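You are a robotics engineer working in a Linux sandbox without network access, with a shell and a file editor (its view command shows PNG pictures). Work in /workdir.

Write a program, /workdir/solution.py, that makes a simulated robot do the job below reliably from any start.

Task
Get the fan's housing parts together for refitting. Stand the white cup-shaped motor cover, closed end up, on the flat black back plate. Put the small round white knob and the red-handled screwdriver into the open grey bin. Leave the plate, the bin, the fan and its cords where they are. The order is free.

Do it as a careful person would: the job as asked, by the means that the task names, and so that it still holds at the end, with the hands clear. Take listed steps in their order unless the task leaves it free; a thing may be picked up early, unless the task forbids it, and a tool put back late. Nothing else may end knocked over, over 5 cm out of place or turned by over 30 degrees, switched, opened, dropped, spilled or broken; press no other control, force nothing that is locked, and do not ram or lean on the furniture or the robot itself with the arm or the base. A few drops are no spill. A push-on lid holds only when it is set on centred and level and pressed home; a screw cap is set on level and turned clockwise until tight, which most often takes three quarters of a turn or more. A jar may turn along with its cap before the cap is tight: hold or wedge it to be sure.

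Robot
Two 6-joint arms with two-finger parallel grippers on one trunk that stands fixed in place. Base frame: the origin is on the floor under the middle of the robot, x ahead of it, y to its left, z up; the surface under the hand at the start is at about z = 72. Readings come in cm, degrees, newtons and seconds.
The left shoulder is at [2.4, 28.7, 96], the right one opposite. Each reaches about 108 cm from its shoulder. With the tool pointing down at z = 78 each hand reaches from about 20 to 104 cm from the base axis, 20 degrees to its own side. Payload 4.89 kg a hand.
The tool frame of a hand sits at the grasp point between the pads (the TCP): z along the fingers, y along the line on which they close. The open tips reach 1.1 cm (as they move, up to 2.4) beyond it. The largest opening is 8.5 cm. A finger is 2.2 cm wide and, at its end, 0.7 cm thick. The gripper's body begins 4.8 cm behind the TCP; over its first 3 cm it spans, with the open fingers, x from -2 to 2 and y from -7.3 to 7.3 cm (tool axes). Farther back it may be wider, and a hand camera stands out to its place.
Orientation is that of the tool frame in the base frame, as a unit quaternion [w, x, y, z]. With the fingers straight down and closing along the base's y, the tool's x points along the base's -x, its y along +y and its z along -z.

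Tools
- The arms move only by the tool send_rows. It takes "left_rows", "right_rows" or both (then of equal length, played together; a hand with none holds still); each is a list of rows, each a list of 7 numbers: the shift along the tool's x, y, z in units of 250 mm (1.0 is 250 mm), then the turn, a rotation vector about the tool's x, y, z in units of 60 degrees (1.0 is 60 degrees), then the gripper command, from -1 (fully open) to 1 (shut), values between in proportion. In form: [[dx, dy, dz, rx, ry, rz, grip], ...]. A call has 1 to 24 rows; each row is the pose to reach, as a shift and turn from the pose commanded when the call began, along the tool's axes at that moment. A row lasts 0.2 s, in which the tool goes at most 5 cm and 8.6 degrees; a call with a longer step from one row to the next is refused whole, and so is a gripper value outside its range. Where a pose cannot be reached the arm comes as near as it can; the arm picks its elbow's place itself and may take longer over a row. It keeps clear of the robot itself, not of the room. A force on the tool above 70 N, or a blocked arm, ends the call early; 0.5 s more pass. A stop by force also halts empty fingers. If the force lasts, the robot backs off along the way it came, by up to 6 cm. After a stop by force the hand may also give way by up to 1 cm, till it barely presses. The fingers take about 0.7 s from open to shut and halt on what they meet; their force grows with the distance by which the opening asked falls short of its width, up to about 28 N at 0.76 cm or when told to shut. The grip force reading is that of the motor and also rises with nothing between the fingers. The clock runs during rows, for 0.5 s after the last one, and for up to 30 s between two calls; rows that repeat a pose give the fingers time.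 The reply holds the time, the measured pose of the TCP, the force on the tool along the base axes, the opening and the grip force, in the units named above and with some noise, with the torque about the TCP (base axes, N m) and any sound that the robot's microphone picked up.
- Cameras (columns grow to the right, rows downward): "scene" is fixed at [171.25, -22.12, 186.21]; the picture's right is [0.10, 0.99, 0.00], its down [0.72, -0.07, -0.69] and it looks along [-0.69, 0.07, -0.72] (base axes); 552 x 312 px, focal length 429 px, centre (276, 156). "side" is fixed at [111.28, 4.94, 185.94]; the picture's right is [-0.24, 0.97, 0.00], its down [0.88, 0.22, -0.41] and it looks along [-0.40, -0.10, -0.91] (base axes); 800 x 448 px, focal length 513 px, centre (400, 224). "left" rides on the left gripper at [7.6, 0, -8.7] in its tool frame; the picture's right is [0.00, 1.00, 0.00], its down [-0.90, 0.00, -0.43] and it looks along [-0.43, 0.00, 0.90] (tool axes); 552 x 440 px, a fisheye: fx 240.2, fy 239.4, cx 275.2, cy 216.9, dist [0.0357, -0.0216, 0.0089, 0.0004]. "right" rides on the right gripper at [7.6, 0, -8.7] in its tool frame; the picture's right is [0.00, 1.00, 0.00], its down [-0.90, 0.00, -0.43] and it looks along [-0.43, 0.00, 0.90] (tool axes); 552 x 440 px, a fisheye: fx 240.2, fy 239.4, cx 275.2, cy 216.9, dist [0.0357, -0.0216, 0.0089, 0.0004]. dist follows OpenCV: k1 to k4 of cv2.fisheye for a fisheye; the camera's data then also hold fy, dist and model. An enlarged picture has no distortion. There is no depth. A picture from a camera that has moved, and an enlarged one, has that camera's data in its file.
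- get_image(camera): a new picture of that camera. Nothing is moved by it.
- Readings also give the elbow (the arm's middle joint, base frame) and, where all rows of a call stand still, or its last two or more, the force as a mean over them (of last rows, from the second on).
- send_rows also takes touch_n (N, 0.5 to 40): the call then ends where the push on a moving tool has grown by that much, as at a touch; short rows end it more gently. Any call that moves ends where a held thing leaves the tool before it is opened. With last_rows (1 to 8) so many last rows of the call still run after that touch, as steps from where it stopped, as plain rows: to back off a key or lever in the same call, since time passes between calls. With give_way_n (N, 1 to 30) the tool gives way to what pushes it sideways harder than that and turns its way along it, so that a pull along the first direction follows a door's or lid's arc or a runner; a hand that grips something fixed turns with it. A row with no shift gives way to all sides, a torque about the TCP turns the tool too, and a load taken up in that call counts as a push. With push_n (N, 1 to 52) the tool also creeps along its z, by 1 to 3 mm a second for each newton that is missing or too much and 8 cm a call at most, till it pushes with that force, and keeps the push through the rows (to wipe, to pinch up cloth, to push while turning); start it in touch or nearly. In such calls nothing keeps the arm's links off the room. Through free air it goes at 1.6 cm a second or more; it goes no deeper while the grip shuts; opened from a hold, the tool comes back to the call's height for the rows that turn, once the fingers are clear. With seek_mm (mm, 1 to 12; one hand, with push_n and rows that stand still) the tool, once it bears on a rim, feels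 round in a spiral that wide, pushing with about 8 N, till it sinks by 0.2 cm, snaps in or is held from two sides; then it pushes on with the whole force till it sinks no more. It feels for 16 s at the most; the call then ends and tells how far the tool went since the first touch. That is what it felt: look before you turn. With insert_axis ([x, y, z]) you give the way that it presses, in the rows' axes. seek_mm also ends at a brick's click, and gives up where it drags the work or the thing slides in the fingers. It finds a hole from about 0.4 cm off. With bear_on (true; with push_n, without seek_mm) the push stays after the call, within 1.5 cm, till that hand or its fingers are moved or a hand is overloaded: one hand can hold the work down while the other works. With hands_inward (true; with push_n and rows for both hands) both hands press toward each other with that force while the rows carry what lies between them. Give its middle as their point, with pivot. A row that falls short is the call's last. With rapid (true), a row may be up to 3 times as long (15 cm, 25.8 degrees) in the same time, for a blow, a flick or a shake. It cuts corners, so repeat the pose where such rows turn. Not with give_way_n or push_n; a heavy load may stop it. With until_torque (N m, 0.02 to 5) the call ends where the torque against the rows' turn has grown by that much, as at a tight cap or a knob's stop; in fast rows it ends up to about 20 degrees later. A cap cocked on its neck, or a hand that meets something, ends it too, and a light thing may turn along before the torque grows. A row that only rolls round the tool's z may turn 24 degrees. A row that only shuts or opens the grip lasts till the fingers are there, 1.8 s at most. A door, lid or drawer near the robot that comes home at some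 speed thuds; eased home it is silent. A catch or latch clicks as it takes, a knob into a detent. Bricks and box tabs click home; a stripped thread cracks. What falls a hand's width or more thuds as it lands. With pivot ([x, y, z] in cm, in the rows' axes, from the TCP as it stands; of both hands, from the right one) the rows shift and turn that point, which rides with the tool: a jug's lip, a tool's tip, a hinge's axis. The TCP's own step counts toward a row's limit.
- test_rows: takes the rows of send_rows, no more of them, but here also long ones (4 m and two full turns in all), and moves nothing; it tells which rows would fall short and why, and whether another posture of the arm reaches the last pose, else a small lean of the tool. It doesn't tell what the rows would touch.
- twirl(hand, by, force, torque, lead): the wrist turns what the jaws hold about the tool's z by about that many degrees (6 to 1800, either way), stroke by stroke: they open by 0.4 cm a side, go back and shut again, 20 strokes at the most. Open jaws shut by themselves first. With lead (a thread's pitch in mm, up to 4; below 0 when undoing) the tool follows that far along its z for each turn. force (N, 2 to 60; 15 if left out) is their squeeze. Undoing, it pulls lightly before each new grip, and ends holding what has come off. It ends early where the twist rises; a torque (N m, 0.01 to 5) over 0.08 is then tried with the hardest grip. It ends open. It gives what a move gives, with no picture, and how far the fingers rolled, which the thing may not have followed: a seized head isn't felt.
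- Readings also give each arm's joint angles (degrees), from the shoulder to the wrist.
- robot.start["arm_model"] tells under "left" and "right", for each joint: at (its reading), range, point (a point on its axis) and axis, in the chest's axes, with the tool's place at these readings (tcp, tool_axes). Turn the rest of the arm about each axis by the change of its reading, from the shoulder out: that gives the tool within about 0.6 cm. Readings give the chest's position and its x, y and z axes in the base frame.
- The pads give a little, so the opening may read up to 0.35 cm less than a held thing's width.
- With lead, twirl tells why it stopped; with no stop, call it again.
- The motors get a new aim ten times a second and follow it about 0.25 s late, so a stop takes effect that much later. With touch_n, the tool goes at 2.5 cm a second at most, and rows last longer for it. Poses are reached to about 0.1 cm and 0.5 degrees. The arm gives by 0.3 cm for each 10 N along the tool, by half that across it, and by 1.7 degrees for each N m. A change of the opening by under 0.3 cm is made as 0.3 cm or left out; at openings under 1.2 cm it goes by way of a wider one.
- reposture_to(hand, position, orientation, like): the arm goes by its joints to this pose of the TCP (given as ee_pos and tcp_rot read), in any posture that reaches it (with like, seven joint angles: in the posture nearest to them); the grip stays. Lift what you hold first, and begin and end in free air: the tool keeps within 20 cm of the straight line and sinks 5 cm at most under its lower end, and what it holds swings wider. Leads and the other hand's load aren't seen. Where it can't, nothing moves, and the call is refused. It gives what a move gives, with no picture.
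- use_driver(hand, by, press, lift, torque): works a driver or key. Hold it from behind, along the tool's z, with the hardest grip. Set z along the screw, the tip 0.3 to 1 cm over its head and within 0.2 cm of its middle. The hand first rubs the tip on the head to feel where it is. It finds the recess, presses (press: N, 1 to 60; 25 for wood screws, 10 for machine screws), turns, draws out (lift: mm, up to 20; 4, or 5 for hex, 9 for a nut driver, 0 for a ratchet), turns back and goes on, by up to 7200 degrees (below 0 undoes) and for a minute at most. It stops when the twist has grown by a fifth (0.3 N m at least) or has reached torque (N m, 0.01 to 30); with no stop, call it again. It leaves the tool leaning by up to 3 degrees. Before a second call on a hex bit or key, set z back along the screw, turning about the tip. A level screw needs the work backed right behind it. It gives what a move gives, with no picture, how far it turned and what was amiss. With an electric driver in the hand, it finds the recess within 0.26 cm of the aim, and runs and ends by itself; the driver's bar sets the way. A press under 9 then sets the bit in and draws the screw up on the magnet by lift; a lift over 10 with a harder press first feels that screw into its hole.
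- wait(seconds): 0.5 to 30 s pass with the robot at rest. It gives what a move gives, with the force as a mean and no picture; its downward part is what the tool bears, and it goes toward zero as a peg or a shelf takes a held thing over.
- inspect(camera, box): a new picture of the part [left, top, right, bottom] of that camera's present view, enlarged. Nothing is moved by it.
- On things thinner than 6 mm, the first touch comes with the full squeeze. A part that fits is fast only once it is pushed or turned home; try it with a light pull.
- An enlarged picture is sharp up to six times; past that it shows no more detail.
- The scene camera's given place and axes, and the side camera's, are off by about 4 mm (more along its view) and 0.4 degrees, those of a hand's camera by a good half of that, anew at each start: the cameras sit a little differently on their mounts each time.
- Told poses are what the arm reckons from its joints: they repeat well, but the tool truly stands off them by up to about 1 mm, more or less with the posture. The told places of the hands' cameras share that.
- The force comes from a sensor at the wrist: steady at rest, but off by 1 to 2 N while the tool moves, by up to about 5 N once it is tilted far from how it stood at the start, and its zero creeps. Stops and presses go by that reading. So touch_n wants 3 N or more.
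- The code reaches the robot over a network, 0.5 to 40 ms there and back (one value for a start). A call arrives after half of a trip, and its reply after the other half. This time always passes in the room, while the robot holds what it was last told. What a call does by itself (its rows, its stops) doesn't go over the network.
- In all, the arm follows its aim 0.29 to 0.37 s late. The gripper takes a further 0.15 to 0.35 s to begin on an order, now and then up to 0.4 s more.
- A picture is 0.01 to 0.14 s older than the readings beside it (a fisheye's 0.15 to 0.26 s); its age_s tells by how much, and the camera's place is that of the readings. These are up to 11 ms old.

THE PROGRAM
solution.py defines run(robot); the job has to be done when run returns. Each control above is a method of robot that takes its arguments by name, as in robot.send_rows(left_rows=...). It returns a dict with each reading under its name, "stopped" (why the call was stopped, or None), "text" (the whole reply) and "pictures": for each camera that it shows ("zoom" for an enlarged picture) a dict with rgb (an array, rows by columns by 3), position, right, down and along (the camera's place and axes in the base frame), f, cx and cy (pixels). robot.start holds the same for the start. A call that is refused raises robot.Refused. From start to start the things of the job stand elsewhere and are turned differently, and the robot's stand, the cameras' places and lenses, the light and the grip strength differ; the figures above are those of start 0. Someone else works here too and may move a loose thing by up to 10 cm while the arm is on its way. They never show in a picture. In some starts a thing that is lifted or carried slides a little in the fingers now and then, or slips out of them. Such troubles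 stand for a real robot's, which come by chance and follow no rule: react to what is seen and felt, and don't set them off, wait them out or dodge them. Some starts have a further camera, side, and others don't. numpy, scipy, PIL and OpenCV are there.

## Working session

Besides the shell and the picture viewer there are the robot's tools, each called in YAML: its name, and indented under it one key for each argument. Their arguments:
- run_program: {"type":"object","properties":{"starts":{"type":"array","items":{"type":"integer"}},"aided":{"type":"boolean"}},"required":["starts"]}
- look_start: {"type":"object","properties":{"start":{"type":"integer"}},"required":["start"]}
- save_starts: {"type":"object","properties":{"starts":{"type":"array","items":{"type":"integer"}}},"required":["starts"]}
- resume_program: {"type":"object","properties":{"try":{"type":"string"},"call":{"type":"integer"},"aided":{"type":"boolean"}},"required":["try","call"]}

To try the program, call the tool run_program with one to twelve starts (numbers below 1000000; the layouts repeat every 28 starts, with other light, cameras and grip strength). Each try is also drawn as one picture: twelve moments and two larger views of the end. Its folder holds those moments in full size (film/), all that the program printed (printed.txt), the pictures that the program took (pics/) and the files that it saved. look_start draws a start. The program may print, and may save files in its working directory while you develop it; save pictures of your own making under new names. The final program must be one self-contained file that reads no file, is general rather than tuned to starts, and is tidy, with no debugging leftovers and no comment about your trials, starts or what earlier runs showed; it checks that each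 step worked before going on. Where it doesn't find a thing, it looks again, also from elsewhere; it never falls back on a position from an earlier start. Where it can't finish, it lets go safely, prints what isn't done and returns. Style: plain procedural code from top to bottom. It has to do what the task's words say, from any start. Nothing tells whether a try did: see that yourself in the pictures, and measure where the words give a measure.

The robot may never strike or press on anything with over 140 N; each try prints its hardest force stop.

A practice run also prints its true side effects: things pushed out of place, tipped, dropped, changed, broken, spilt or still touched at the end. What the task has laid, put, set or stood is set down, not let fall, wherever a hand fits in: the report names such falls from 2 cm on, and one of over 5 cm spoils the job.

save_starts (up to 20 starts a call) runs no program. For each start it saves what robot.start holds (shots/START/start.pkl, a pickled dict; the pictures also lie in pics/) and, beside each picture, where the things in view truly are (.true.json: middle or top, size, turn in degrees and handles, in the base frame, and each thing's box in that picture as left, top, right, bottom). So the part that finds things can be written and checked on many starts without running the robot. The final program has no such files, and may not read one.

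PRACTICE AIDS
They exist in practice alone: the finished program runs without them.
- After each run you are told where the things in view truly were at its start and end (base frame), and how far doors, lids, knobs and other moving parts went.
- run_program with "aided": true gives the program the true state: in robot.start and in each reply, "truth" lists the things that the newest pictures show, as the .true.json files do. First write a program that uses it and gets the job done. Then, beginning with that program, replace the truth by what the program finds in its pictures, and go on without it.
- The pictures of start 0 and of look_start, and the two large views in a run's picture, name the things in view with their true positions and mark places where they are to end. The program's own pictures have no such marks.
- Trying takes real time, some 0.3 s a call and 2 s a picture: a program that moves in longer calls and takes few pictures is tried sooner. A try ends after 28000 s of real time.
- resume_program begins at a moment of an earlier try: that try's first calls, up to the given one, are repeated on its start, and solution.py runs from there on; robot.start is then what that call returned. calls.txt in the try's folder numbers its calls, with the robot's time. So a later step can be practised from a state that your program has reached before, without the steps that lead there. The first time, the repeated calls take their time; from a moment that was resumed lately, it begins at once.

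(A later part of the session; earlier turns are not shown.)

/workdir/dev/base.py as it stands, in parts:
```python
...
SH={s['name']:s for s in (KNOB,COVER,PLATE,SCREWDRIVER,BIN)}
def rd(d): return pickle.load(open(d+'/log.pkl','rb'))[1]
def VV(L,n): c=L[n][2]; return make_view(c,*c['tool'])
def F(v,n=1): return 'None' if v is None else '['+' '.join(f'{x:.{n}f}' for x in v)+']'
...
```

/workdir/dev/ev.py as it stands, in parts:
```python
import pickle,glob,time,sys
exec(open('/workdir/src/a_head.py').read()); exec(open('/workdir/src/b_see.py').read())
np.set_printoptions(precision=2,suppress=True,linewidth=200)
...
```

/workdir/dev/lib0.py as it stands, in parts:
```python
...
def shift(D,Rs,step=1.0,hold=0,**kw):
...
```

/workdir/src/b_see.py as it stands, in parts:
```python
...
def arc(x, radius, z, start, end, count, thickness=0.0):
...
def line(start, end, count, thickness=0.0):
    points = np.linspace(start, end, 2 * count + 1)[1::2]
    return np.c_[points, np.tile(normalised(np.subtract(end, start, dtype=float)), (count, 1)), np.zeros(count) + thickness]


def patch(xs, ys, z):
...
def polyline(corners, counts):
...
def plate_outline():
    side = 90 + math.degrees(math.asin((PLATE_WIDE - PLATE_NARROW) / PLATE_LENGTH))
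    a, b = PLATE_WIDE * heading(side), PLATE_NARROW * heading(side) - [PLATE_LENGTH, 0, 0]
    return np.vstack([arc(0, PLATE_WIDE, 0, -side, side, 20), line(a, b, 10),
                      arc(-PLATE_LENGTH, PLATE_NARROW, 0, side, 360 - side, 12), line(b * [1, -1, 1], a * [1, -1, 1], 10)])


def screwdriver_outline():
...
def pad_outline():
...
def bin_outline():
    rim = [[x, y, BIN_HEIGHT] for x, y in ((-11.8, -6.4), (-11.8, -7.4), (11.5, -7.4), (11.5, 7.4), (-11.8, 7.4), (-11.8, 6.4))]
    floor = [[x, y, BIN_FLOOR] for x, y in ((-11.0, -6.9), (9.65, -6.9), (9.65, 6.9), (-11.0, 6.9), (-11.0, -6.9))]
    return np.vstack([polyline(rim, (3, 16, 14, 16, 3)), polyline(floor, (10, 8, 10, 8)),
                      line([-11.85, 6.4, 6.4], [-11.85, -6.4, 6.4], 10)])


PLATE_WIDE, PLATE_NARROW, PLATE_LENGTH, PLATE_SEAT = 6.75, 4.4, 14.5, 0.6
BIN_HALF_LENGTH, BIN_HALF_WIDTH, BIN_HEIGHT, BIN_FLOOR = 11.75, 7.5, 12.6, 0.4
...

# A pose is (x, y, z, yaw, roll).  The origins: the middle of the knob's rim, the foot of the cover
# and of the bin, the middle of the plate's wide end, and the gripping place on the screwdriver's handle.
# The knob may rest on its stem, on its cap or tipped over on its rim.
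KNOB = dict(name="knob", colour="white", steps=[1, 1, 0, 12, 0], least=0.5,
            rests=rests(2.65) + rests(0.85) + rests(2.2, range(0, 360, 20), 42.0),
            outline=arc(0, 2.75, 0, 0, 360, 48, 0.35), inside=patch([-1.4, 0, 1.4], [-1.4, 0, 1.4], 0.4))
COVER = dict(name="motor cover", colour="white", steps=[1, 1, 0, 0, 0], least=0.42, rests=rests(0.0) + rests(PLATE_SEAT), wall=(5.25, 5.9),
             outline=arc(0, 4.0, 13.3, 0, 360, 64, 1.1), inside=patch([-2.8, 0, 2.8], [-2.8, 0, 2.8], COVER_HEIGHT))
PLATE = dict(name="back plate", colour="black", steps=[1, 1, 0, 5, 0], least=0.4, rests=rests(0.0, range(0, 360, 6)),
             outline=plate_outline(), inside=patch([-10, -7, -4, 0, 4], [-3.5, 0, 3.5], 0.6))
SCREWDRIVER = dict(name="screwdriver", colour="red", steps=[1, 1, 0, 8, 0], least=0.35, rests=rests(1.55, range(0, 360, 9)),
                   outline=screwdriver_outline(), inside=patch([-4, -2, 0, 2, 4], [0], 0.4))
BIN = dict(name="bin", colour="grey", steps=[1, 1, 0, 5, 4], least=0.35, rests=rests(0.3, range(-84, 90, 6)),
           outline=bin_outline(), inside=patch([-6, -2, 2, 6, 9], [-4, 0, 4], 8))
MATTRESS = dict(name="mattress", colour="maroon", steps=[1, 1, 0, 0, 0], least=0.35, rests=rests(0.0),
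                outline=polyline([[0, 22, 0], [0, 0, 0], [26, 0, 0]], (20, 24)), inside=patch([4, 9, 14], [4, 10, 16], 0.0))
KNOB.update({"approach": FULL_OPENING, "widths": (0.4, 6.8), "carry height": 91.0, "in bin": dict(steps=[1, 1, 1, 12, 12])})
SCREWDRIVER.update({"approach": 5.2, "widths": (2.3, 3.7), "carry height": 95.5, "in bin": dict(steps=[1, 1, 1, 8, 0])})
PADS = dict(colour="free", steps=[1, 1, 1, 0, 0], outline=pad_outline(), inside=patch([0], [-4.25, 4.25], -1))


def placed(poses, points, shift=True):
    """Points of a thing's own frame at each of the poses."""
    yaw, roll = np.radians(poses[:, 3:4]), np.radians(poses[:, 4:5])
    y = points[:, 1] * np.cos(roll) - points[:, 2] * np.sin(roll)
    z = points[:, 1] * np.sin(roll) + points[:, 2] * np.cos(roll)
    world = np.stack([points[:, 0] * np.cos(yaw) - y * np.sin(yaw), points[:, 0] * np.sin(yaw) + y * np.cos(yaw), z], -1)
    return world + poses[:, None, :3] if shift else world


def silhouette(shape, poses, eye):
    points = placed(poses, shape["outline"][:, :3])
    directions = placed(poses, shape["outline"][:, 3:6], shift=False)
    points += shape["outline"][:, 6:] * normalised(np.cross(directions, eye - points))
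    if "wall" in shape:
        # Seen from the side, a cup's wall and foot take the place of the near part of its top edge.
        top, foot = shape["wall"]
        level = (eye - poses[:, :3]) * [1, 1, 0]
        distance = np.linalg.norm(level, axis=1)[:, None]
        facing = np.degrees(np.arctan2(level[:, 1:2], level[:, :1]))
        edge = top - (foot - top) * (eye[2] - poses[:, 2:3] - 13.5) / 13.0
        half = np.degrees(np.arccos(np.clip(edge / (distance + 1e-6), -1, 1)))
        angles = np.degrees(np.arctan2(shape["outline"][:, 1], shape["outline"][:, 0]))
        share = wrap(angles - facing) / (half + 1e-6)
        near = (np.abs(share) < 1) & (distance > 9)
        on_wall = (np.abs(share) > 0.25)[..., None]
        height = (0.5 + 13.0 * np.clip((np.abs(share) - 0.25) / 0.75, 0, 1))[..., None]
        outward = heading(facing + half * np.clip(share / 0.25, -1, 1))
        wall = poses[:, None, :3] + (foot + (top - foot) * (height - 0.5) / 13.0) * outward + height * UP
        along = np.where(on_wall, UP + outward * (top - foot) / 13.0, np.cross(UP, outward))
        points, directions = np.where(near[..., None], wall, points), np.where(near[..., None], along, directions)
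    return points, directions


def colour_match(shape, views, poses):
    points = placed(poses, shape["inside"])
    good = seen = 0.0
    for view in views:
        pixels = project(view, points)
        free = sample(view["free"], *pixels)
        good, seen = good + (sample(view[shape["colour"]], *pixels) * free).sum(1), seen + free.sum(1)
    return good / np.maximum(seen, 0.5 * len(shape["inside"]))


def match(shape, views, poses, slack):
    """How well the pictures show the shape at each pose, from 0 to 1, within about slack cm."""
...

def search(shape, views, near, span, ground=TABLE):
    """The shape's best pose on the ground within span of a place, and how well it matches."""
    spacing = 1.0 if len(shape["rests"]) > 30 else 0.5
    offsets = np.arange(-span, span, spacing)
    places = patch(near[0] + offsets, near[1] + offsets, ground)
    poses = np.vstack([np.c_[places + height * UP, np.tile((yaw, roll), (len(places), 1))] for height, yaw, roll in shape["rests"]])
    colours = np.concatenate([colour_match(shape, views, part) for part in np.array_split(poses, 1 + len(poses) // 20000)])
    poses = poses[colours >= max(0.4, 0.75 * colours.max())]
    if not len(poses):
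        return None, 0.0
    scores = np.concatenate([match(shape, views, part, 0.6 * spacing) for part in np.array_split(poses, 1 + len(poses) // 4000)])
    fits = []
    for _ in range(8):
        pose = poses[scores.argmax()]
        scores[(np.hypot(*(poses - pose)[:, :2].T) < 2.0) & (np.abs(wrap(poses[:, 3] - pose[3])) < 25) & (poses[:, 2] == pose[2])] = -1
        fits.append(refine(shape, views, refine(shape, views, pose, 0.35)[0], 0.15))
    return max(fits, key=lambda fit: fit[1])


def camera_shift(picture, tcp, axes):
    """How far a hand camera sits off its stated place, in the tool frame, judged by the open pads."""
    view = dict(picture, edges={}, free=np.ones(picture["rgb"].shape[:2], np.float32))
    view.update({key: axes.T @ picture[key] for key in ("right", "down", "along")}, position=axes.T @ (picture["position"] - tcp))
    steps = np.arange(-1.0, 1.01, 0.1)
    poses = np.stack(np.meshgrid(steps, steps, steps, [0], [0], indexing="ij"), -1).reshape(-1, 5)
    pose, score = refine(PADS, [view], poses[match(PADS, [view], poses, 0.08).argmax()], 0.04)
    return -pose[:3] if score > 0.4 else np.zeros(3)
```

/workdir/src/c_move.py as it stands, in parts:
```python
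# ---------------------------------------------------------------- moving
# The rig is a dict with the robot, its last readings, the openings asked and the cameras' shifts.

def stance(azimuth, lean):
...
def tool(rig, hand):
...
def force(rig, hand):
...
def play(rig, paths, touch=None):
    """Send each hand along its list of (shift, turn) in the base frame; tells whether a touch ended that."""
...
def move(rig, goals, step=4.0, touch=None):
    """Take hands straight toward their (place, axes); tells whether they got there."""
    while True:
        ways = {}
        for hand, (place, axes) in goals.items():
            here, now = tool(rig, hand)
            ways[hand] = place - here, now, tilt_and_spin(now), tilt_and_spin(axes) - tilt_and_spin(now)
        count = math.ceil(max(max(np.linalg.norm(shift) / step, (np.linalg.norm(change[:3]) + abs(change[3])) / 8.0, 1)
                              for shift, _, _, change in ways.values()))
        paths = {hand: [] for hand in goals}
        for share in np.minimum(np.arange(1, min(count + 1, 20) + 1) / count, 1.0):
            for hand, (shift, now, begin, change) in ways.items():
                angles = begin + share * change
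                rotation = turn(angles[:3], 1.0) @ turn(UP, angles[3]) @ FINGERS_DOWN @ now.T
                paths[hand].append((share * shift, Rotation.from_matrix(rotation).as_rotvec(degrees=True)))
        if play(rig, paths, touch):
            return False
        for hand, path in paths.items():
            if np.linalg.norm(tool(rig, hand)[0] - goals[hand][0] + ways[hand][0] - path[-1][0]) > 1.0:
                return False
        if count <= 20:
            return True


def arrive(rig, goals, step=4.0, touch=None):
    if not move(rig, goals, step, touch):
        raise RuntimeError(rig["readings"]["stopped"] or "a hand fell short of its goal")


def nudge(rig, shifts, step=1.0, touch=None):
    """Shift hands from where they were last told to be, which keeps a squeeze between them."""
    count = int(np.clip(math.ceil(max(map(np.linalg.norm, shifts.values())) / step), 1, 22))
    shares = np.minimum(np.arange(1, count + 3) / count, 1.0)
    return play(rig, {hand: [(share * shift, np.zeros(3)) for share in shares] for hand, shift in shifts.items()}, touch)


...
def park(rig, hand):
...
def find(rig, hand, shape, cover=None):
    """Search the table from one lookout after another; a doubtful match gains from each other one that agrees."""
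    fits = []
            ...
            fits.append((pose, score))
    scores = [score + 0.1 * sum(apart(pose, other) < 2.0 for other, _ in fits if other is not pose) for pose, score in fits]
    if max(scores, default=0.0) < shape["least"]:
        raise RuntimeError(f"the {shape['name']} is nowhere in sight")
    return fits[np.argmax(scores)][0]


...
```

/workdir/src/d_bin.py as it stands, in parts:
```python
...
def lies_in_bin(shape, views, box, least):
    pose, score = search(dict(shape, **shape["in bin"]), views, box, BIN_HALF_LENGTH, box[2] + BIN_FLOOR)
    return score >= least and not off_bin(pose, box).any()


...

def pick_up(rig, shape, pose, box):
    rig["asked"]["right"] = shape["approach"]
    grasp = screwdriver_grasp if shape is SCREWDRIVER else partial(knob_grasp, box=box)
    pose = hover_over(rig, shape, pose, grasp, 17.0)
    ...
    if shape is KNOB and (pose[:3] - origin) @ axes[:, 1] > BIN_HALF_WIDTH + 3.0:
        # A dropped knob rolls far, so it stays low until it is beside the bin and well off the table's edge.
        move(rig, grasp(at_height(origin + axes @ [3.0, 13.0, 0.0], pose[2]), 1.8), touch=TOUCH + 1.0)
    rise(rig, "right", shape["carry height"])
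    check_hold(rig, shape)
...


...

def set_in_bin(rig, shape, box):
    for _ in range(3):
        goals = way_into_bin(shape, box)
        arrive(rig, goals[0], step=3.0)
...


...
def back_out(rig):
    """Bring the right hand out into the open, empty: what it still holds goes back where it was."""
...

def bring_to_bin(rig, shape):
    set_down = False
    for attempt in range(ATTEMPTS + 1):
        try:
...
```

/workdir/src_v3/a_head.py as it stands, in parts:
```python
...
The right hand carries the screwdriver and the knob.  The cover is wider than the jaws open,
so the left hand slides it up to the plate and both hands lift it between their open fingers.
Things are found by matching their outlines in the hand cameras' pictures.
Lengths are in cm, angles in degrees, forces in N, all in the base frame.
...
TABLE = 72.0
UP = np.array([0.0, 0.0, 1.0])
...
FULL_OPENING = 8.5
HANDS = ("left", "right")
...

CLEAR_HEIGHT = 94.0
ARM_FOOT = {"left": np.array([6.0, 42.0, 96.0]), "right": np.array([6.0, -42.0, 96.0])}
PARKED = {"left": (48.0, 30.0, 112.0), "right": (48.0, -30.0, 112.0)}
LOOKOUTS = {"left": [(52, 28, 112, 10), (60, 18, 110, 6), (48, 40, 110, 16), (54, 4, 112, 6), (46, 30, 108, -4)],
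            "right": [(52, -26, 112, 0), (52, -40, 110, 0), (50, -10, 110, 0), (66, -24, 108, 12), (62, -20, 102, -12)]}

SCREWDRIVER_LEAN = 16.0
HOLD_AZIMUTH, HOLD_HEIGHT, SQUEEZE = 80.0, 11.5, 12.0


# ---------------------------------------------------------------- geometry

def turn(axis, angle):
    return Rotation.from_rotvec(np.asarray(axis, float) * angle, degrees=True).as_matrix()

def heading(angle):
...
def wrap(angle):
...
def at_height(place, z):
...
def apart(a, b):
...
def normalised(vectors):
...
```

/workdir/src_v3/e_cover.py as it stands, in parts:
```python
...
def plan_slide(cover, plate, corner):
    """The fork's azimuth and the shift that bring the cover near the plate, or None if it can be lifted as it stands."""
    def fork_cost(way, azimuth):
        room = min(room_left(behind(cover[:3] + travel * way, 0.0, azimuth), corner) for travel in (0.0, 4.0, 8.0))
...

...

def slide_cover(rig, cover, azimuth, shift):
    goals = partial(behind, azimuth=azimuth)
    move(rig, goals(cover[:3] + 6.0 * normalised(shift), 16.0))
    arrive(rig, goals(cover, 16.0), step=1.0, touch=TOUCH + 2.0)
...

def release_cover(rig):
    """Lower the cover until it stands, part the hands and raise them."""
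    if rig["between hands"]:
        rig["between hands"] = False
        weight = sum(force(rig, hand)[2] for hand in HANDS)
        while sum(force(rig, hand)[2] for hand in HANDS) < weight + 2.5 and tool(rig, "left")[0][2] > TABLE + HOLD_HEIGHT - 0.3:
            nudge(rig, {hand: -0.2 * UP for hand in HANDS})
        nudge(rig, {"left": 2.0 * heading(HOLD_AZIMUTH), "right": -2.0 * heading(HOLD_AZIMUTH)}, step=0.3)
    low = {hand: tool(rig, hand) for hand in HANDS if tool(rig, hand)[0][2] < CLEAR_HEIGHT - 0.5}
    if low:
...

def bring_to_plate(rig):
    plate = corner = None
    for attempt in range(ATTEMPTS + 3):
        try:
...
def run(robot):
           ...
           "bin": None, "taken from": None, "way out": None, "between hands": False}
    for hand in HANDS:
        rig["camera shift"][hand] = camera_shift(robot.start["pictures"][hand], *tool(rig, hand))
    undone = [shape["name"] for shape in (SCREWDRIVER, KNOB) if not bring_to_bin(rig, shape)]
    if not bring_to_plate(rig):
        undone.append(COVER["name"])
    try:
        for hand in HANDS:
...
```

```bash
cd /workdir && rm -rf src_v4 && cp -r src src_v4 && python - <<'E'
import re
def sub(f, pairs):
    s=open(f).read()
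    for a,b in pairs:
        assert s.count(a)==1,(f,a,s.count(a))
        s=s.replace(a,b)
    open(f,'w').write(s)

sub('src/a_head.py',[
('''so the left hand slides it up to the plate and both hands lift it between their open fingers.
''','''so the left hand slides it up to the plate, clear of the mattress that stands beside it,
and both hands lift it between their open fingers.
'''),
('''SCREWDRIVER_LEAN = 16.0
HOLD_AZIMUTH, HOLD_HEIGHT, SQUEEZE = 80.0, 11.5, 12.0
''','''SCREWDRIVER_LEAN = 16.0
HOLD_AZIMUTH, HOLD_HEIGHT, SQUEEZE = 80.0, 11.5, 12.0

PLATE_WIDE, PLATE_NARROW, PLATE_LENGTH, PLATE_SEAT = 6.75, 4.4, 14.5, 0.6
BIN_HALF_LENGTH, BIN_HALF_WIDTH, BIN_HEIGHT, BIN_FLOOR = 11.75, 7.5, 12.6, 0.4
COVER_HEIGHT, COVER_FOOT = 14.6, 6.3
MATTRESS_BULGE = (3.0, 0.0)
'''),
('''CLEAR_HEIGHT = 94.0
''','''# A lookout is a place for the hand (x, y, z) and the lean of its wrist.
CLEAR_HEIGHT = 94.0
'''),
])
s=open('src/a_head.py').read()
s=s.replace('''# A lookout is a place for the hand (x, y, z) and the lean of its wrist.
CLEAR_HEIGHT = 94.0
''','''CLEAR_HEIGHT = 94.0
''').replace('''LOOKOUTS = {''','''# A lookout is a place for the hand (x, y, z) and the lean of its wrist.
LOOKOUTS = {''')
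open('src/a_head.py','w').write(s)

s=open('src/b_see.py').read()
i=s.index('PLATE_WIDE, PLATE_NARROW, PLATE_LENGTH, PLATE_SEAT = '); j=s.index('def placed(')
s=s[:i]+'''# A pose is (x, y, z, yaw, roll).  The origins: the middle of the knob's rim, the foot of the cover
# and of the bin, the middle of the plate's wide end, and the gripping place on the screwdriver's handle.
# A shape gives its outline, points inside it and their colour, the ways it can rest, the steps by which
# its pose is refined and the least match that counts.  The knob rests on its stem, its cap or its rim.
KNOB = dict(name="knob", colour="white", steps=[1, 1, 0, 12, 0], least=0.5,
            rests=rests(2.65) + rests(0.85) + rests(2.2, range(0, 360, 20), 42.0),
            outline=arc(0, 2.75, 0, 0, 360, 48, 0.35), inside=patch([-1.4, 0, 1.4], [-1.4, 0, 1.4], 0.4),
            steps_in_bin=[1, 1, 1, 12, 12], approach=FULL_OPENING, widths=(0.4, 6.8), carry_height=91.0)
SCREWDRIVER = dict(name="screwdriver", colour="red", steps=[1, 1, 0, 8, 0], least=0.35,
                   rests=rests(1.55, range(0, 360, 9)),
                   outline=screwdriver_outline(), inside=patch([-4, -2, 0, 2, 4], [0], 0.4),
                   steps_in_bin=[1, 1, 1, 8, 0], approach=5.2, widths=(2.3, 3.7), carry_height=95.5)
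COVER = dict(name="motor cover", colour="white", steps=[1, 1, 0, 0, 0], least=0.42,
             rests=rests(0.0) + rests(PLATE_SEAT), wall=(5.25, 5.9),
             outline=arc(0, 4.0, 13.3, 0, 360, 64, 1.1), inside=patch([-2.8, 0, 2.8], [-2.8, 0, 2.8], COVER_HEIGHT))
PLATE = dict(name="back plate", colour="black", steps=[1, 1, 0, 5, 0], least=0.4, rests=rests(0.0, range(0, 360, 6)),
             outline=plate_outline(), inside=patch([-10, -7, -4, 0, 4], [-3.5, 0, 3.5], 0.6))
BIN = dict(name="bin", colour="grey", steps=[1, 1, 0, 5, 4], least=0.35, rests=rests(0.3, range(-84, 90, 6)),
           outline=bin_outline(), inside=patch([-6, -2, 2, 6, 9], [-4, 0, 4], 8))
MATTRESS = dict(name="mattress", colour="maroon", steps=[1, 1, 0, 0, 0], least=0.35, rests=rests(0.0),
                outline=polyline([[0, 22, 0], [0, 0, 0], [26, 0, 0]], (20, 24)),
                inside=patch([4, 9, 14], [4, 10, 16], 0.0))
PADS = dict(colour="free", steps=[1, 1, 1, 0, 0], outline=pad_outline(), inside=patch([0], [-4.25, 4.25], -1))
HAND_HULL = np.vstack([patch([-1.1, 1.1], [-5.0, 5.0], 1.1), patch([-2, 0, 2], np.linspace(-7.3, 7.3, 9), -4.8),
                       patch([10.0], [-2.5, 0, 2.5], -8.7)])


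'''+s[j:]
open('src/b_see.py','w').write(s)
sub('src/b_see.py',[
('''    return np.c_[points, np.tile(normalised(np.subtract(end, start, dtype=float)), (count, 1)), np.zeros(count) + thickness]
''','''    direction = normalised(np.subtract(end, start, dtype=float))
    return np.c_[points, np.tile(direction, (count, 1)), np.zeros(count) + thickness]
'''),
('''    return np.vstack([arc(0, PLATE_WIDE, 0, -side, side, 20), line(a, b, 10),
                      arc(-PLATE_LENGTH, PLATE_NARROW, 0, side, 360 - side, 12), line(b * [1, -1, 1], a * [1, -1, 1], 10)])
''','''    return np.vstack([arc(0, PLATE_WIDE, 0, -side, side, 20), arc(-PLATE_LENGTH, PLATE_NARROW, 0, side, 360 - side, 12),
                      line(a, b, 10), line(b * [1, -1, 1], a * [1, -1, 1], 10)])
'''),
('''    rim = [[x, y, BIN_HEIGHT] for x, y in ((-11.8, -6.4), (-11.8, -7.4), (11.5, -7.4), (11.5, 7.4), (-11.8, 7.4), (-11.8, 6.4))]
    floor = [[x, y, BIN_FLOOR] for x, y in ((-11.0, -6.9), (9.65, -6.9), (9.65, 6.9), (-11.0, 6.9), (-11.0, -6.9))]
    return np.vstack([polyline(rim, (3, 16, 14, 16, 3)), polyline(floor, (10, 8, 10, 8)),
''','''    rim = [(-11.8, -6.4), (-11.8, -7.4), (11.5, -7.4), (11.5, 7.4), (-11.8, 7.4), (-11.8, 6.4)]
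    floor = [(-11.0, -6.9), (9.65, -6.9), (9.65, 6.9), (-11.0, 6.9), (-11.0, -6.9)]
    return np.vstack([polyline([at_height(corner, BIN_HEIGHT) for corner in rim], (3, 16, 14, 16, 3)),
                      polyline([at_height(corner, BIN_FLOOR) for corner in floor], (10, 8, 10, 8)),
'''),
('''    world = np.stack([points[:, 0] * np.cos(yaw) - y * np.sin(yaw), points[:, 0] * np.sin(yaw) + y * np.cos(yaw), z], -1)
''','''    world = np.stack([x * np.cos(yaw) - y * np.sin(yaw), x * np.sin(yaw) + y * np.cos(yaw), z], -1)
'''),
('''    y = points[:, 1] * np.cos(roll) - points[:, 2] * np.sin(roll)
    z = points[:, 1] * np.sin(roll) + points[:, 2] * np.cos(roll)
''','''    x, y, z = points.T
    y, z = y * np.cos(roll) - z * np.sin(roll), y * np.sin(roll) + z * np.cos(roll)
'''),
('''def silhouette(shape, poses, eye):
''','''def silhouette(shape, poses, eye):
    """The points and directions of the shape's edge as seen from the eye, for each of the poses."""
'''),
('''def colour_match(shape, views, poses):
''','''def colour_match(shape, views, poses):
    """The share of the shape's inner points that have its colour, for each of the poses."""
'''),
('''def search(shape, views, near, span, ground=TABLE):
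''','''def in_batches(measure, poses, size):
    return np.concatenate([measure(batch) for batch in np.array_split(poses, 1 + len(poses) // size)])


def search(shape, views, near, span, ground=TABLE):
'''),
('''    poses = np.vstack([np.c_[places + height * UP, np.tile((yaw, roll), (len(places), 1))] for height, yaw, roll in shape["rests"]])
    colours = np.concatenate([colour_match(shape, views, part) for part in np.array_split(poses, 1 + len(poses) // 20000)])
''','''    poses = np.vstack([np.c_[places + height * UP, np.tile((yaw, roll), (len(places), 1))]
                       for height, yaw, roll in shape["rests"]])
    colours = in_batches(partial(colour_match, shape, views), poses, 20000)
'''),
('''    scores = np.concatenate([match(shape, views, part, 0.6 * spacing) for part in np.array_split(poses, 1 + len(poses) // 4000)])
''','''    scores = in_batches(partial(match, shape, views, slack=0.6 * spacing), poses, 4000)
'''),
('''        scores[(np.hypot(*(poses - pose)[:, :2].T) < 2.0) & (np.abs(wrap(poses[:, 3] - pose[3])) < 25) & (poses[:, 2] == pose[2])] = -1
''','''        dx, dy, dz, dyaw, _ = (poses - pose).T
        scores[(np.hypot(dx, dy) < 2.0) & (dz == 0) & (np.abs(wrap(dyaw)) < 25)] = -1
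'''),
('''    view.update({key: axes.T @ picture[key] for key in ("right", "down", "along")}, position=axes.T @ (picture["position"] - tcp))
''','''    view.update({key: axes.T @ picture[key] for key in ("right", "down", "along")})
    view["position"] = axes.T @ (picture["position"] - tcp)
'''),
])
sub('src/c_move.py',[
('''# The rig is a dict with the robot, its last readings, the openings asked and the cameras' shifts.
''','''# The rig is a dict with the robot, its last readings, the openings asked, the cameras' shifts
# and what the hands hold.  A step that fails raises RuntimeError, and its part of the job begins anew.
'''),
('''    while True:
        ways = {}''','''    for _ in range(8):
        ways = {}'''),
('''        count = math.ceil(max(max(np.linalg.norm(shift) / step, (np.linalg.norm(change[:3]) + abs(change[3])) / 8.0, 1)
''','''        count = math.ceil(max(max(np.linalg.norm(shift) / step, (np.linalg.norm(change[:3]) + abs(change[3])) / 8.0, 1)
'''),
('''        if count <= 20:
            return True
''','''        if count <= 20:
            return True
    return False
'''),
('''    return play(rig, {hand: [(share * shift, np.zeros(3)) for share in shares] for hand, shift in shifts.items()}, touch)
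''','''    play(rig, {hand: [(share * shift, np.zeros(3)) for share in shares] for hand, shift in shifts.items()})
'''),
('''def nudge(rig, shifts, step=1.0, touch=None):''','''def nudge(rig, shifts, step=1.0):'''),
('''    scores = [score + 0.1 * sum(apart(pose, other) < 2.0 for other, _ in fits if other is not pose) for pose, score in fits]
''','''    scores = [score + 0.1 * sum(apart(pose, other) < 2.0 for other, _ in fits if other is not pose)
              for pose, score in fits]
'''),
('''def arrive(rig, goals, step=4.0, touch=None):
''','''def arrive(rig, goals, step=4.0, touch=None):
    """A move that has to get there."""
'''),
])
sub('src/d_bin.py',[
('dict(shape, **shape["in bin"]), views, box, BIN_HALF_LENGTH, box[2] + BIN_FLOOR)','dict(shape, steps=shape["steps_in_bin"]), views, box, BIN_HALF_LENGTH, box[2] + BIN_FLOOR)'),
('shape["carry height"]','shape["carry_height"]'),
('''def pick_up(rig, shape, pose, box):
''','''def pick_up(rig, shape, pose, box):
    """Grip the thing and lift it above the bin's rim."""
'''),
('''def set_in_bin(rig, shape, box):
''','''def set_in_bin(rig, shape, box):
    """Lower the thing into the bin until it touches, and let go of it."""
'''),
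('''def bring_to_bin(rig, shape):
''','''def bring_to_bin(rig, shape):
    """Tells whether the thing was seen in the bin in the end; the last round only lets go and looks."""
'''),
('''        # A dropped knob rolls far, so it stays low until it is beside the bin and well off the table's edge.
''','''        # The knob can roll, so it stays low until it is beside the bin and well off the table's edge.
'''),
])
sub('src/e_cover.py',[
('''    """The fork's azimuth and the shift that bring the cover near the plate, or None if it can be lifted as it stands."""
''','''    """The fork's azimuth and the shift that bring the cover near the plate, or None if it needs no sliding."""
'''),
('''def slide_cover(rig, cover, azimuth, shift):
''','''def slide_cover(rig, cover, azimuth, shift):
    """Push the cover over the table by that shift."""
'''),
('''        rig["between hands"] = False
        weight = sum(force(rig, hand)[2] for hand in HANDS)
        while sum(force(rig, hand)[2] for hand in HANDS) < weight + 2.5 and tool(rig, "left")[0][2] > TABLE + HOLD_HEIGHT - 0.3:
            nudge(rig, {hand: -0.2 * UP for hand in HANDS})
        nudge(rig, {"left": 2.0 * heading(HOLD_AZIMUTH), "right": -2.0 * heading(HOLD_AZIMUTH)}, step=0.3)
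''','''        hanging = upward_force(rig)
        while upward_force(rig) < hanging + 2.5 and tool(rig, "left")[0][2] > TABLE + HOLD_HEIGHT - 0.3:
            nudge(rig, {hand: -0.2 * UP for hand in HANDS})
        nudge(rig, {"left": 2.0 * heading(HOLD_AZIMUTH), "right": -2.0 * heading(HOLD_AZIMUTH)}, step=0.3)
        rig["between hands"] = False
'''),
('''def release_cover(rig):
''','''def upward_force(rig):
    return sum(force(rig, hand)[2] for hand in HANDS)


def release_cover(rig):
'''),
('''def bring_to_plate(rig):
''','''def bring_to_plate(rig):
    """Tells whether the cover was seen on the plate in the end; the last round only lets go and looks."""
'''),
('''    try:
        for hand in HANDS:
            park(rig, hand)
    except rig["troubles"] as trouble:
        print(f"parking the hands: {trouble}")
''','''    try:
        release_cover(rig)
        back_out(rig)
        for hand in HANDS:
            park(rig, hand)
    except rig["troubles"] as trouble:
        print(f"clearing the hands: {trouble}")
'''),
])
E
grep -n "nudge(" src/*.py | grep -i touch; dev/mk.sh final; awk 'length>120{print FILENAME":"FNR": "length}' solution.py
python - <<'E'
import ast,re
s=open('/workdir/solution.py').read(); t=ast.parse(s)
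names=[n.name for n in t.body if isinstance(n,ast.FunctionDef)]+[x.id for n in t.body if isinstance(n,ast.Assign) for tg in n.targets for x in ast.walk(tg) if isinstance(x,ast.Name)]
for n in names:
    if len(re.findall(r'\b'+n+r'\b',s))<2: print('unused',n)
for f in ast.walk(t):
    if isinstance(f,ast.FunctionDef):
        st={x.id for x in ast.walk(f) if isinstance(x,ast.Name) and isinstance(x.ctx,ast.Store)}|{a.arg for a in f.args.args}
        ld={x.id for x in ast.walk(f) if isinstance(x,ast.Name) and isinstance(x.ctx,ast.Load)}
        if st-ld-{'_'}: print(f.name,'unused',st-ld)
print('triple blank' , '\n\n\n\n' in s, re.findall(r'truth|open\(|pickle|trial|start \d',s))
E
python -m pyflakes solution.py 2>&1 | head
```

```text
893 solution.py
unused run
triple blank False []
python3.13: No module named pyflakes
```

```bash
cd /workdir && cat > dev/same.py <<'E'
exec(open('/workdir/dev/base.py').read())
SH['mattress']=MATTRESS
for d in ('runs/028_start80','runs/028_start85'):
    L=rd(d); worst=0
    for i,e in enumerate(L):
        if e[0]=='fit' and e[1] in('knob','screwdriver','motor cover') and len(e[5])==2 and e[3] is not None:
            p,s=search(SH[e[1]],[VV(L,n) for n in e[2]],*e[5],**e[6])
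            print(e[1],F(p-e[3],2),round(s-e[4],3),end=' | ')
    print()
E
python dev/same.py | cut -c1-900
```

```text
screwdriver [0.00 0.00 0.00 0.00 0.00] 0.0 | screwdriver [0.00 0.00 0.00 0.00 0.00] 0.0 | screwdriver [0.00 0.00 0.00 0.00 0.00] 0.0 | knob [0.00 0.00 0.00 0.00 0.00] 0.0 | knob [0.00 0.00 0.00 0.00 0.00] 0.0 | knob [0.00 0.00 0.00 0.00 0.00] 0.0 | knob [0.00 0.00 0.00 0.00 0.00] 0.0 | knob [0.00 0.00 0.00 0.00 0.00] 0.0 | knob [0.00 0.00 0.00 0.00 0.00] 0.0 | motor cover [0.00 0.00 0.00 0.00 0.00] 0.0 | motor cover [0.00 0.00 0.00 0.00 0.00] 0.0 | motor cover [0.00 0.00 0.00 0.00 0.00] 0.0 | motor cover [0.00 0.00 0.00 0.00 0.00] 0.0 | motor cover [0.00 0.00 0.00 0.00 0.00] 0.0 | motor cover [0.00 0.00 0.00 0.00 0.00] 0.0 | motor cover [0.00 0.00 0.00 0.00 0.00] 0.0 | motor cover [0.00 0.00 0.00 0.00 0.00] 0.0 | motor cover [0.00 0.00 0.00 0.00 0.00] 0.0 | 
screwdriver [0.00 0.00 0.00 0.00 0.00] 0.0 | screwdriver [0.00 0.00 0.00 0.00 0.00] 0.0 | screwdriver [0.00 0.00 0.00 0.00 0.00] 0.0 | knob [0.00 0.00 0.00 0.00 0.00] 0.0 | knob [0.00 0.00 0.00 0.00 0.00] 0.0 | knob [0.00 0.00 0.00 0.00 0.00] 0.0 | motor cover [0.00 0.00 0.00 0.00 0.00] 0.0 | motor cover [0.00 0.00 0.00 0.00 0.00] 0.0 | motor cover [0.00 0.00 0.00 0.00 0.00] 0.0 | motor cover [0.00 0.00 0.00 0.00 0.00] 0.0 | motor cover [0.00 0.00 0.00 0.00 0.00] 0.0 | motor cover [0.00 0.00 0.00 0.00 0.00] 0.0 | motor cover [0.00 0.00 0.00 0.00 0.00] 0.0 | motor cover [0.00 0.00 0.00 0.00 0.00] 0.0 | motor cover [0.00 0.00 0.00 0.00 0.00] 0.0 | motor cover [0.00 0.00 0.00 0.00 0.00] 0.0 | motor cover [0.00 0.00 0.00 0.00 0.00] 0.0 | 
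```

run_program:
  starts: [100,101,102,103,104,105,106,107,108,109,110,111]

```text
start 100: the program ran to its end; ended at 267 s after 138 calls; force stops 0; side effects: none; picture: runs/029_start100/film.png
truly, at the start (base frame, cm): motor cover middle [61.0, 23.9, 79.3], turned -65.0 degrees; back plate middle [43.1, -0.9, 72.4], turned 2.0 degrees; speed knob middle [43.0, -20.9, 73.7], turned -3.0 degrees; parts bin middle [57.4, -40.1, 78.7], turned -89.0 degrees; cross-head screwdriver middle [87.5, -19.4, 73.3], turned 93.0 degrees
truly, at the end (base frame, cm): motor cover middle [43.4, -7.1, 79.8], turned -68.0 degrees; back plate middle [43.1, -0.9, 72.4], turned 2.0 degrees; speed knob middle [57.7, -36.8, 74.5], turned -26.0 degrees; parts bin middle [57.6, -40.0, 78.6], turned -89.0 degrees; cross-head screwdriver middle [57.8, -42.1, 73.9], turned 72.0 degrees
truly, parts that move: fan rotor turns from 0 (shut) to 360 (open) degrees: 0 at the start, 0 to 0 on the way, 0 at the end; fan base turns from -8 (shut) to 25 (open) degrees: 0 at the start, 0 to 0 on the way, 0 at the end; swivel neck turns from -40 (shut) to 40 (open) degrees: -24.6 at the start, -24.6 to -24.6 on the way, -24.6 at the end
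motor cover: the motor cover is not where it was
Done.

start 101: the program ran to its end; ended at 235 s after 124 calls; force stops 0; side effects: none; picture: runs/029_start101/film.png
truly, at the start (base frame, cm): motor cover middle [50.9, 53.9, 79.3], turned -74.0 degrees; back plate middle [50.8, 15.7, 72.4], turned 113.0 degrees; speed knob middle [44.8, -15.3, 73.7], turned -135.0 degrees; parts bin middle [57.4, -30.1, 78.7], turned -89.0 degrees; cross-head screwdriver middle [87.5, -9.4, 73.3], turned 93.0 degrees
truly, at the end (base frame, cm): motor cover middle [56.7, 17.7, 79.8], turned -74.0 degrees; back plate middle [50.9, 15.7, 72.4], turned 113.0 degrees; speed knob middle [56.0, -26.6, 74.5], turned -139.0 degrees; parts bin middle [57.3, -29.8, 78.6], turned -89.0 degrees; cross-head screwdriver middle [57.6, -32.1, 74.0], turned 72.0 degrees
truly, parts that move: fan base turns from -8 (shut) to 25 (open) degrees: 0 at the start, 0 to 0 on the way, 0 at the end; fan rotor turns from 0 (shut) to 360 (open) degrees: 0 at the start, 0 to 0 on the way, 0 at the end; swivel neck turns from -40 (shut) to 40 (open) degrees: -24.6 at the start, -24.6 to -24.6 on the way, -24.6 at the end
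Done.

start 102: the program ran to its end; ended at 261 s after 137 calls; force stops 0; side effects: none; picture: runs/029_start102/film.png
truly, at the start (base frame, cm): motor cover middle [47.6, 33.7, 79.3], turned 37.0 degrees; back plate middle [44.6, 0.9, 72.4], turned 10.0 degrees; speed knob middle [41.4, -24.9, 73.7], turned -85.0 degrees; parts bin middle [52.4, -45.1, 78.7], turned -89.0 degrees; cross-head screwdriver middle [82.5, -24.4, 73.3], turned 93.0 degrees; front guard middle [89.3, 2.9, 93.0], turned 18.0 degrees; pivot bolt middle [68.3, -1.1, 72.5], turned -93.0 degrees; fan rotor middle [91.5, 2.8, 89.9], turned to 0.0 degrees (shut 0.0, open 360.0)
truly, at the end (base frame, cm): motor cover middle [45.5, -5.4, 79.8], turned 41.0 degrees; back plate middle [44.6, 0.8, 72.4], turned 10.0 degrees; speed knob middle [51.5, -41.1, 74.4], turned 46.0 degrees; parts bin middle [52.4, -44.7, 78.6], turned -89.0 degrees; cross-head screwdriver middle [52.7, -47.1, 74.0], turned 73.0 degrees
truly, parts that move: fan rotor turns from 0 (shut) to 360 (open) degrees: 0 at the start, 0 to 0 on the way, 0 at the end; fan base turns from -8 (shut) to 25 (open) degrees: 0 at the start, 0 to 0 on the way, 0 at the end; swivel neck turns from -40 (shut) to 40 (open) degrees: -24.6 at the start, -24.6 to -24.6 on the way, -24.6 at the end; clamp screw turns from 0 (shut) to 1440 (open) degrees: 720 at the start, 720 to 720 on the way, 720 at the end
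knob: the knob is not where it was
Done.

start 103: the program ran to its end; ended at 238 s after 122 calls; force stops 0; side effects: none; picture: runs/029_start103/film.png
truly, at the start (base frame, cm): motor cover middle [60.6, 19.6, 79.3], turned -84.0 degrees; back plate middle [47.4, -3.2, 72.4], turned 33.0 degrees; speed knob middle [52.0, -26.6, 73.7], turned 155.0 degrees; parts bin middle [57.4, -40.1, 78.7], turned -89.0 degrees; cross-head screwdriver middle [87.5, -19.4, 73.3], turned 93.0 degrees; front guard middle [94.3, 7.9, 93.0], turned 18.0 degrees
truly, at the end (base frame, cm): motor cover middle [50.6, -8.6, 79.8], turned -87.0 degrees; back plate middle [47.4, -3.2, 72.4], turned 33.0 degrees; speed knob middle [56.5, -36.2, 74.5], turned 158.0 degrees; parts bin middle [57.6, -40.1, 78.6], turned -89.0 degrees; cross-head screwdriver middle [57.7, -42.3, 73.9], turned 71.0 degrees
truly, parts that move: fan base turns from -8 (shut) to 25 (open) degrees: 0 at the start, 0 to 0 on the way, 0 at the end; fan rotor turns from 0 (shut) to 360 (open) degrees: 0 at the start, 0 to 0 on the way, 0 at the end; swivel neck turns from -40 (shut) to 40 (open) degrees: -24.6 at the start, -24.6 to -24.6 on the way, -24.6 at the end
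Done.

start 104: the program ran to its end; ended at 235 s after 121 calls; force stops 0; side effects: none; picture: runs/029_start104/film.png
truly, at the start (base frame, cm): motor cover middle [61.2, 39.8, 79.3], turned -66.0 degrees; back plate middle [64.4, 10.7, 72.4], turned -65.0 degrees; speed knob middle [51.7, -18.5, 73.7], turned 49.0 degrees; parts bin middle [67.4, -35.1, 78.7], turned -89.0 degrees; cross-head screwdriver middle [97.5, -14.4, 73.3], turned 93.0 degrees
truly, at the end (base frame, cm): motor cover middle [58.7, 8.1, 79.8], turned -69.0 degrees; back plate middle [64.4, 10.7, 72.4], turned -65.0 degrees; speed knob middle [65.9, -32.4, 74.4], turned 42.0 degrees; parts bin middle [67.3, -34.7, 78.6], turned -89.0 degrees; cross-head screwdriver middle [67.5, -37.2, 74.0], turned 72.0 degrees
truly, parts that move: fan rotor turns from 0 (shut) to 360 (open) degrees: 0 at the start, 0 to 0 on the way, 0 at the end; fan base turns from -8 (shut) to 25 (open) degrees: 0 at the start, 0 to 0 on the way, 0 at the end; swivel neck turns from -40 (shut) to 40 (open) degrees: -24.6 at the start, -24.6 to -24.6 on the way, -24.6 at the end
Done.

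start 105: the program ran to its end; ended at 234 s after 124 calls; force stops 0; side effects: none; picture: runs/029_start105/film.png
truly, at the start (base frame, cm): motor cover middle [75.0, 48.9, 79.3], turned -81.0 degrees; back plate middle [67.0, 22.3, 72.4], turned 25.0 degrees; speed knob middle [68.4, -11.9, 73.7], turned 130.0 degrees; parts bin middle [72.4, -30.1, 78.7], turned -89.0 degrees; cross-head screwdriver middle [102.5, -9.4, 73.3], turned 93.0 degrees
truly, at the end (base frame, cm): motor cover middle [69.8, 16.3, 79.8], turned -80.0 degrees; back plate middle [67.0, 22.3, 72.4], turned 25.0 degrees; speed knob middle [71.2, -27.1, 74.5], turned 131.0 degrees; parts bin middle [72.4, -29.8, 78.6], turned -89.0 degrees; cross-head screwdriver middle [72.8, -32.2, 74.0], turned 72.0 degrees
truly, parts that move: fan rotor turns from 0 (shut) to 360 (open) degrees: 0 at the start, 0 to 0 on the way, 0 at the end; fan base turns from -8 (shut) to 25 (open) degrees: 0 at the start, 0 to 0 on the way, 0 at the end; swivel neck turns from -40 (shut) to 40 (open) degrees: -24.6 at the start, -24.6 to -24.6 on the way, -24.6 at the end
Done.

start 106: the program ran to its end; ended at 236 s after 121 calls; force stops 0; side effects: none; picture: runs/029_start106/film.png
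truly, at the start (base frame, cm): motor cover middle [61.4, 38.3, 79.3], turned -45.0 degrees; back plate middle [56.1, 7.1, 72.4], turned -100.0 degrees; speed knob middle [46.3, -9.3, 73.7], turned -53.0 degrees; parts bin middle [62.4, -35.1, 78.7], turned -89.0 degrees; cross-head screwdriver middle [92.5, -14.4, 73.3], turned 93.0 degrees
truly, at the end (base frame, cm): motor cover middle [49.9, 8.1, 79.8], turned -47.0 degrees; back plate middle [56.1, 7.1, 72.4], turned -100.0 degrees; speed knob middle [61.5, -31.8, 74.6], turned -52.0 degrees; parts bin middle [62.5, -35.1, 78.6], turned -89.0 degrees; cross-head screwdriver middle [62.8, -37.1, 73.9], turned 72.0 degrees
truly, parts that move: fan rotor turns from 0 (shut) to 360 (open) degrees: 0 at the start, 0 to 0 on the way, 0 at the end; fan base turns from -8 (shut) to 25 (open) degrees: 0 at the start, 0 to 0 on the way, 0 at the end; swivel neck turns from -40 (shut) to 40 (open) degrees: -24.6 at the start, -24.6 to -24.6 on the way, -24.6 at the end
Done.

start 107: the program ran to its end; ended at 314 s after 161 calls; force stops 0; side effects: none; picture: runs/029_start107/film.png
truly, at the start (base frame, cm): motor cover middle [58.9, 51.6, 79.3], turned -79.0 degrees; back plate middle [48.4, 5.1, 72.4], turned 58.0 degrees; speed knob middle [47.1, -13.1, 73.7], turned 33.0 degrees; parts bin middle [57.4, -30.1, 78.7], turned -89.0 degrees; cross-head screwdriver middle [87.5, -9.4, 73.3], turned 93.0 degrees; front guard middle [94.3, 17.9, 93.0], turned 18.0 degrees
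truly, at the end (base frame, cm): motor cover middle [53.6, 1.5, 79.8], turned -77.0 degrees; back plate middle [48.4, 5.1, 72.4], turned 58.0 degrees; speed knob middle [56.4, -26.9, 74.5], turned 131.0 degrees; parts bin middle [57.3, -29.8, 78.6], turned -89.0 degrees; cross-head screwdriver middle [57.5, -32.3, 74.0], turned 72.0 degrees
truly, parts that move: fan base turns from -8 (shut) to 25 (open) degrees: 0 at the start, 0 to 0 on the way, 0 at the end; fan rotor turns from 0 (shut) to 360 (open) degrees: 0 at the start, 0 to 0 on the way, 0 at the end; swivel neck turns from -40 (shut) to 40 (open) degrees: -24.6 at the start, -24.6 to -24.6 on the way, -24.6 at the end
knob: stopped in row 2 (right hand): the held thing left the tool; the commanded pose is now the measured one
knob: stopped in row 3 (right hand): the held thing left the tool; the commanded pose is now the measured one
Done.

start 108: the program ran to its end; ended at 208 s after 107 calls; force stops 0; side effects: none; picture: runs/029_start108/film.png
truly, at the start (base frame, cm): motor cover middle [65.6, 31.5, 79.3], turned -87.0 degrees; back plate middle [62.2, 4.6, 72.4], turned 2.0 degrees; speed knob middle [56.3, -15.5, 73.7], turned -170.0 degrees; parts bin middle [67.4, -40.1, 78.7], turned -89.0 degrees; cross-head screwdriver middle [97.5, -19.4, 73.3], turned 93.0 degrees
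truly, at the end (base frame, cm): motor cover middle [62.2, -1.7, 79.8], turned -88.0 degrees; back plate middle [62.2, 4.6, 72.4], turned 2.0 degrees; speed knob middle [66.1, -36.9, 74.4], turned -168.0 degrees; parts bin middle [67.3, -39.7, 78.6], turned -89.0 degrees; cross-head screwdriver middle [67.5, -42.0, 74.0], turned 72.0 degrees
truly, parts that move: clamp screw turns from 0 (shut) to 1440 (open) degrees: 720 at the start, 720 to 720 on the way, 720 at the end; fan base turns from -8 (shut) to 25 (open) degrees: 0 at the start, 0 to 0 on the way, 0 at the end; fan rotor turns from 0 (shut) to 360 (open) degrees: 0 at the start, 0 to 0 on the way, 0 at the end; swivel neck turns from -40 (shut) to 40 (open) degrees: -24.6 at the start, -24.6 to -24.6 on the way, -24.6 at the end
Done.

start 109: the program ran to its end; ended at 237 s after 122 calls; force stops 0; side effects: none; picture: runs/029_start109/film.png
truly, at the start (base frame, cm): motor cover middle [70.8, 24.9, 79.3], turned -13.0 degrees; back plate middle [56.7, -3.7, 72.4], turned -11.0 degrees; speed knob middle [52.6, -28.4, 73.7], turned 16.0 degrees; parts bin middle [67.4, -45.1, 78.7], turned -89.0 degrees; cross-head screwdriver middle [97.5, -24.4, 73.3], turned 93.0 degrees
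truly, at the end (base frame, cm): motor cover middle [55.5, -10.0, 79.8], turned -11.0 degrees; back plate middle [56.7, -3.7, 72.4], turned -11.0 degrees; speed knob middle [64.6, -41.1, 74.3], turned 28.0 degrees; parts bin middle [67.3, -44.7, 78.6], turned -89.0 degrees; cross-head screwdriver middle [67.5, -47.1, 74.0], turned 73.0 degrees
truly, parts that move: fan base turns from -8 (shut) to 25 (open) degrees: 0 at the start, 0 to 0 on the way, 0 at the end; fan rotor turns from 0 (shut) to 360 (open) degrees: 0 at the start, 0 to 0 on the way, 0 at the end; swivel neck turns from -40 (shut) to 40 (open) degrees: -24.6 at the start, -24.6 to -24.6 on the way, -24.6 at the end
Done.

start 110: the program ran to its end; ended at 253 s after 131 calls; force stops 0; side effects: none; picture: runs/029_start110/film.png
truly, at the start (base frame, cm): motor cover middle [72.5, 53.2, 79.3], turned -111.0 degrees; back plate middle [72.0, 11.0, 72.4], turned 0.0 degrees; speed knob middle [68.6, -10.4, 73.7], turned 153.0 degrees; parts bin middle [72.4, -30.1, 78.7], turned -89.0 degrees; cross-head screwdriver middle [102.5, -9.4, 73.3], turned 93.0 degrees
truly, at the end (base frame, cm): motor cover middle [72.2, 4.6, 79.8], turned -114.0 degrees; back plate middle [72.0, 11.0, 72.4], turned 0.0 degrees; speed knob middle [71.1, -26.6, 74.4], turned 154.0 degrees; parts bin middle [72.4, -29.8, 78.6], turned -89.0 degrees; cross-head screwdriver middle [72.6, -32.2, 74.0], turned 72.0 degrees
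truly, parts that move: clamp screw turns from 0 (shut) to 1440 (open) degrees: 720 at the start, 720 to 720 on the way, 720 at the end; fan base turns from -8 (shut) to 25 (open) degrees: 0 at the start, 0 to 0 on the way, 0 at the end; fan rotor turns from 0 (shut) to 360 (open) degrees: 0 at the start, 0 to 0 on the way, 0 at the end; swivel neck turns from -40 (shut) to 40 (open) degrees: -24.6 at the start, -24.6 to -24.6 on the way, -24.6 at the end
Done.

start 111: the program ran to its end; ended at 242 s after 125 calls; force stops 0; side effects: none; picture: runs/029_start111/film.png
truly, at the start (base frame, cm): motor cover middle [58.4, 46.2, 79.3], turned -3.0 degrees; back plate middle [65.4, 17.2, 72.4], turned 33.0 degrees; speed knob middle [58.7, -26.7, 73.7], turned 76.0 degrees; parts bin middle [72.4, -40.1, 78.7], turned -89.0 degrees; cross-head screwdriver middle [102.5, -19.4, 73.3], turned 93.0 degrees
truly, at the end (base frame, cm): motor cover middle [68.6, 11.8, 79.8], turned -8.0 degrees; back plate middle [65.4, 17.2, 72.4], turned 33.0 degrees; speed knob middle [71.2, -36.5, 74.4], turned 57.0 degrees; parts bin middle [72.3, -39.8, 78.6], turned -89.0 degrees; cross-head screwdriver middle [72.5, -42.0, 74.0], turned 72.0 degrees
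truly, parts that move: fan base turns from -8 (shut) to 25 (open) degrees: 0 at the start, 0 to 0 on the way, 0 at the end; fan rotor turns from 0 (shut) to 360 (open) degrees: 0 at the start, 0 to 0 on the way, 0 at the end; swivel neck turns from -40 (shut) to 40 (open) degrees: -24.6 at the start, -24.6 to -24.6 on the way, -24.6 at the end
Done.
```

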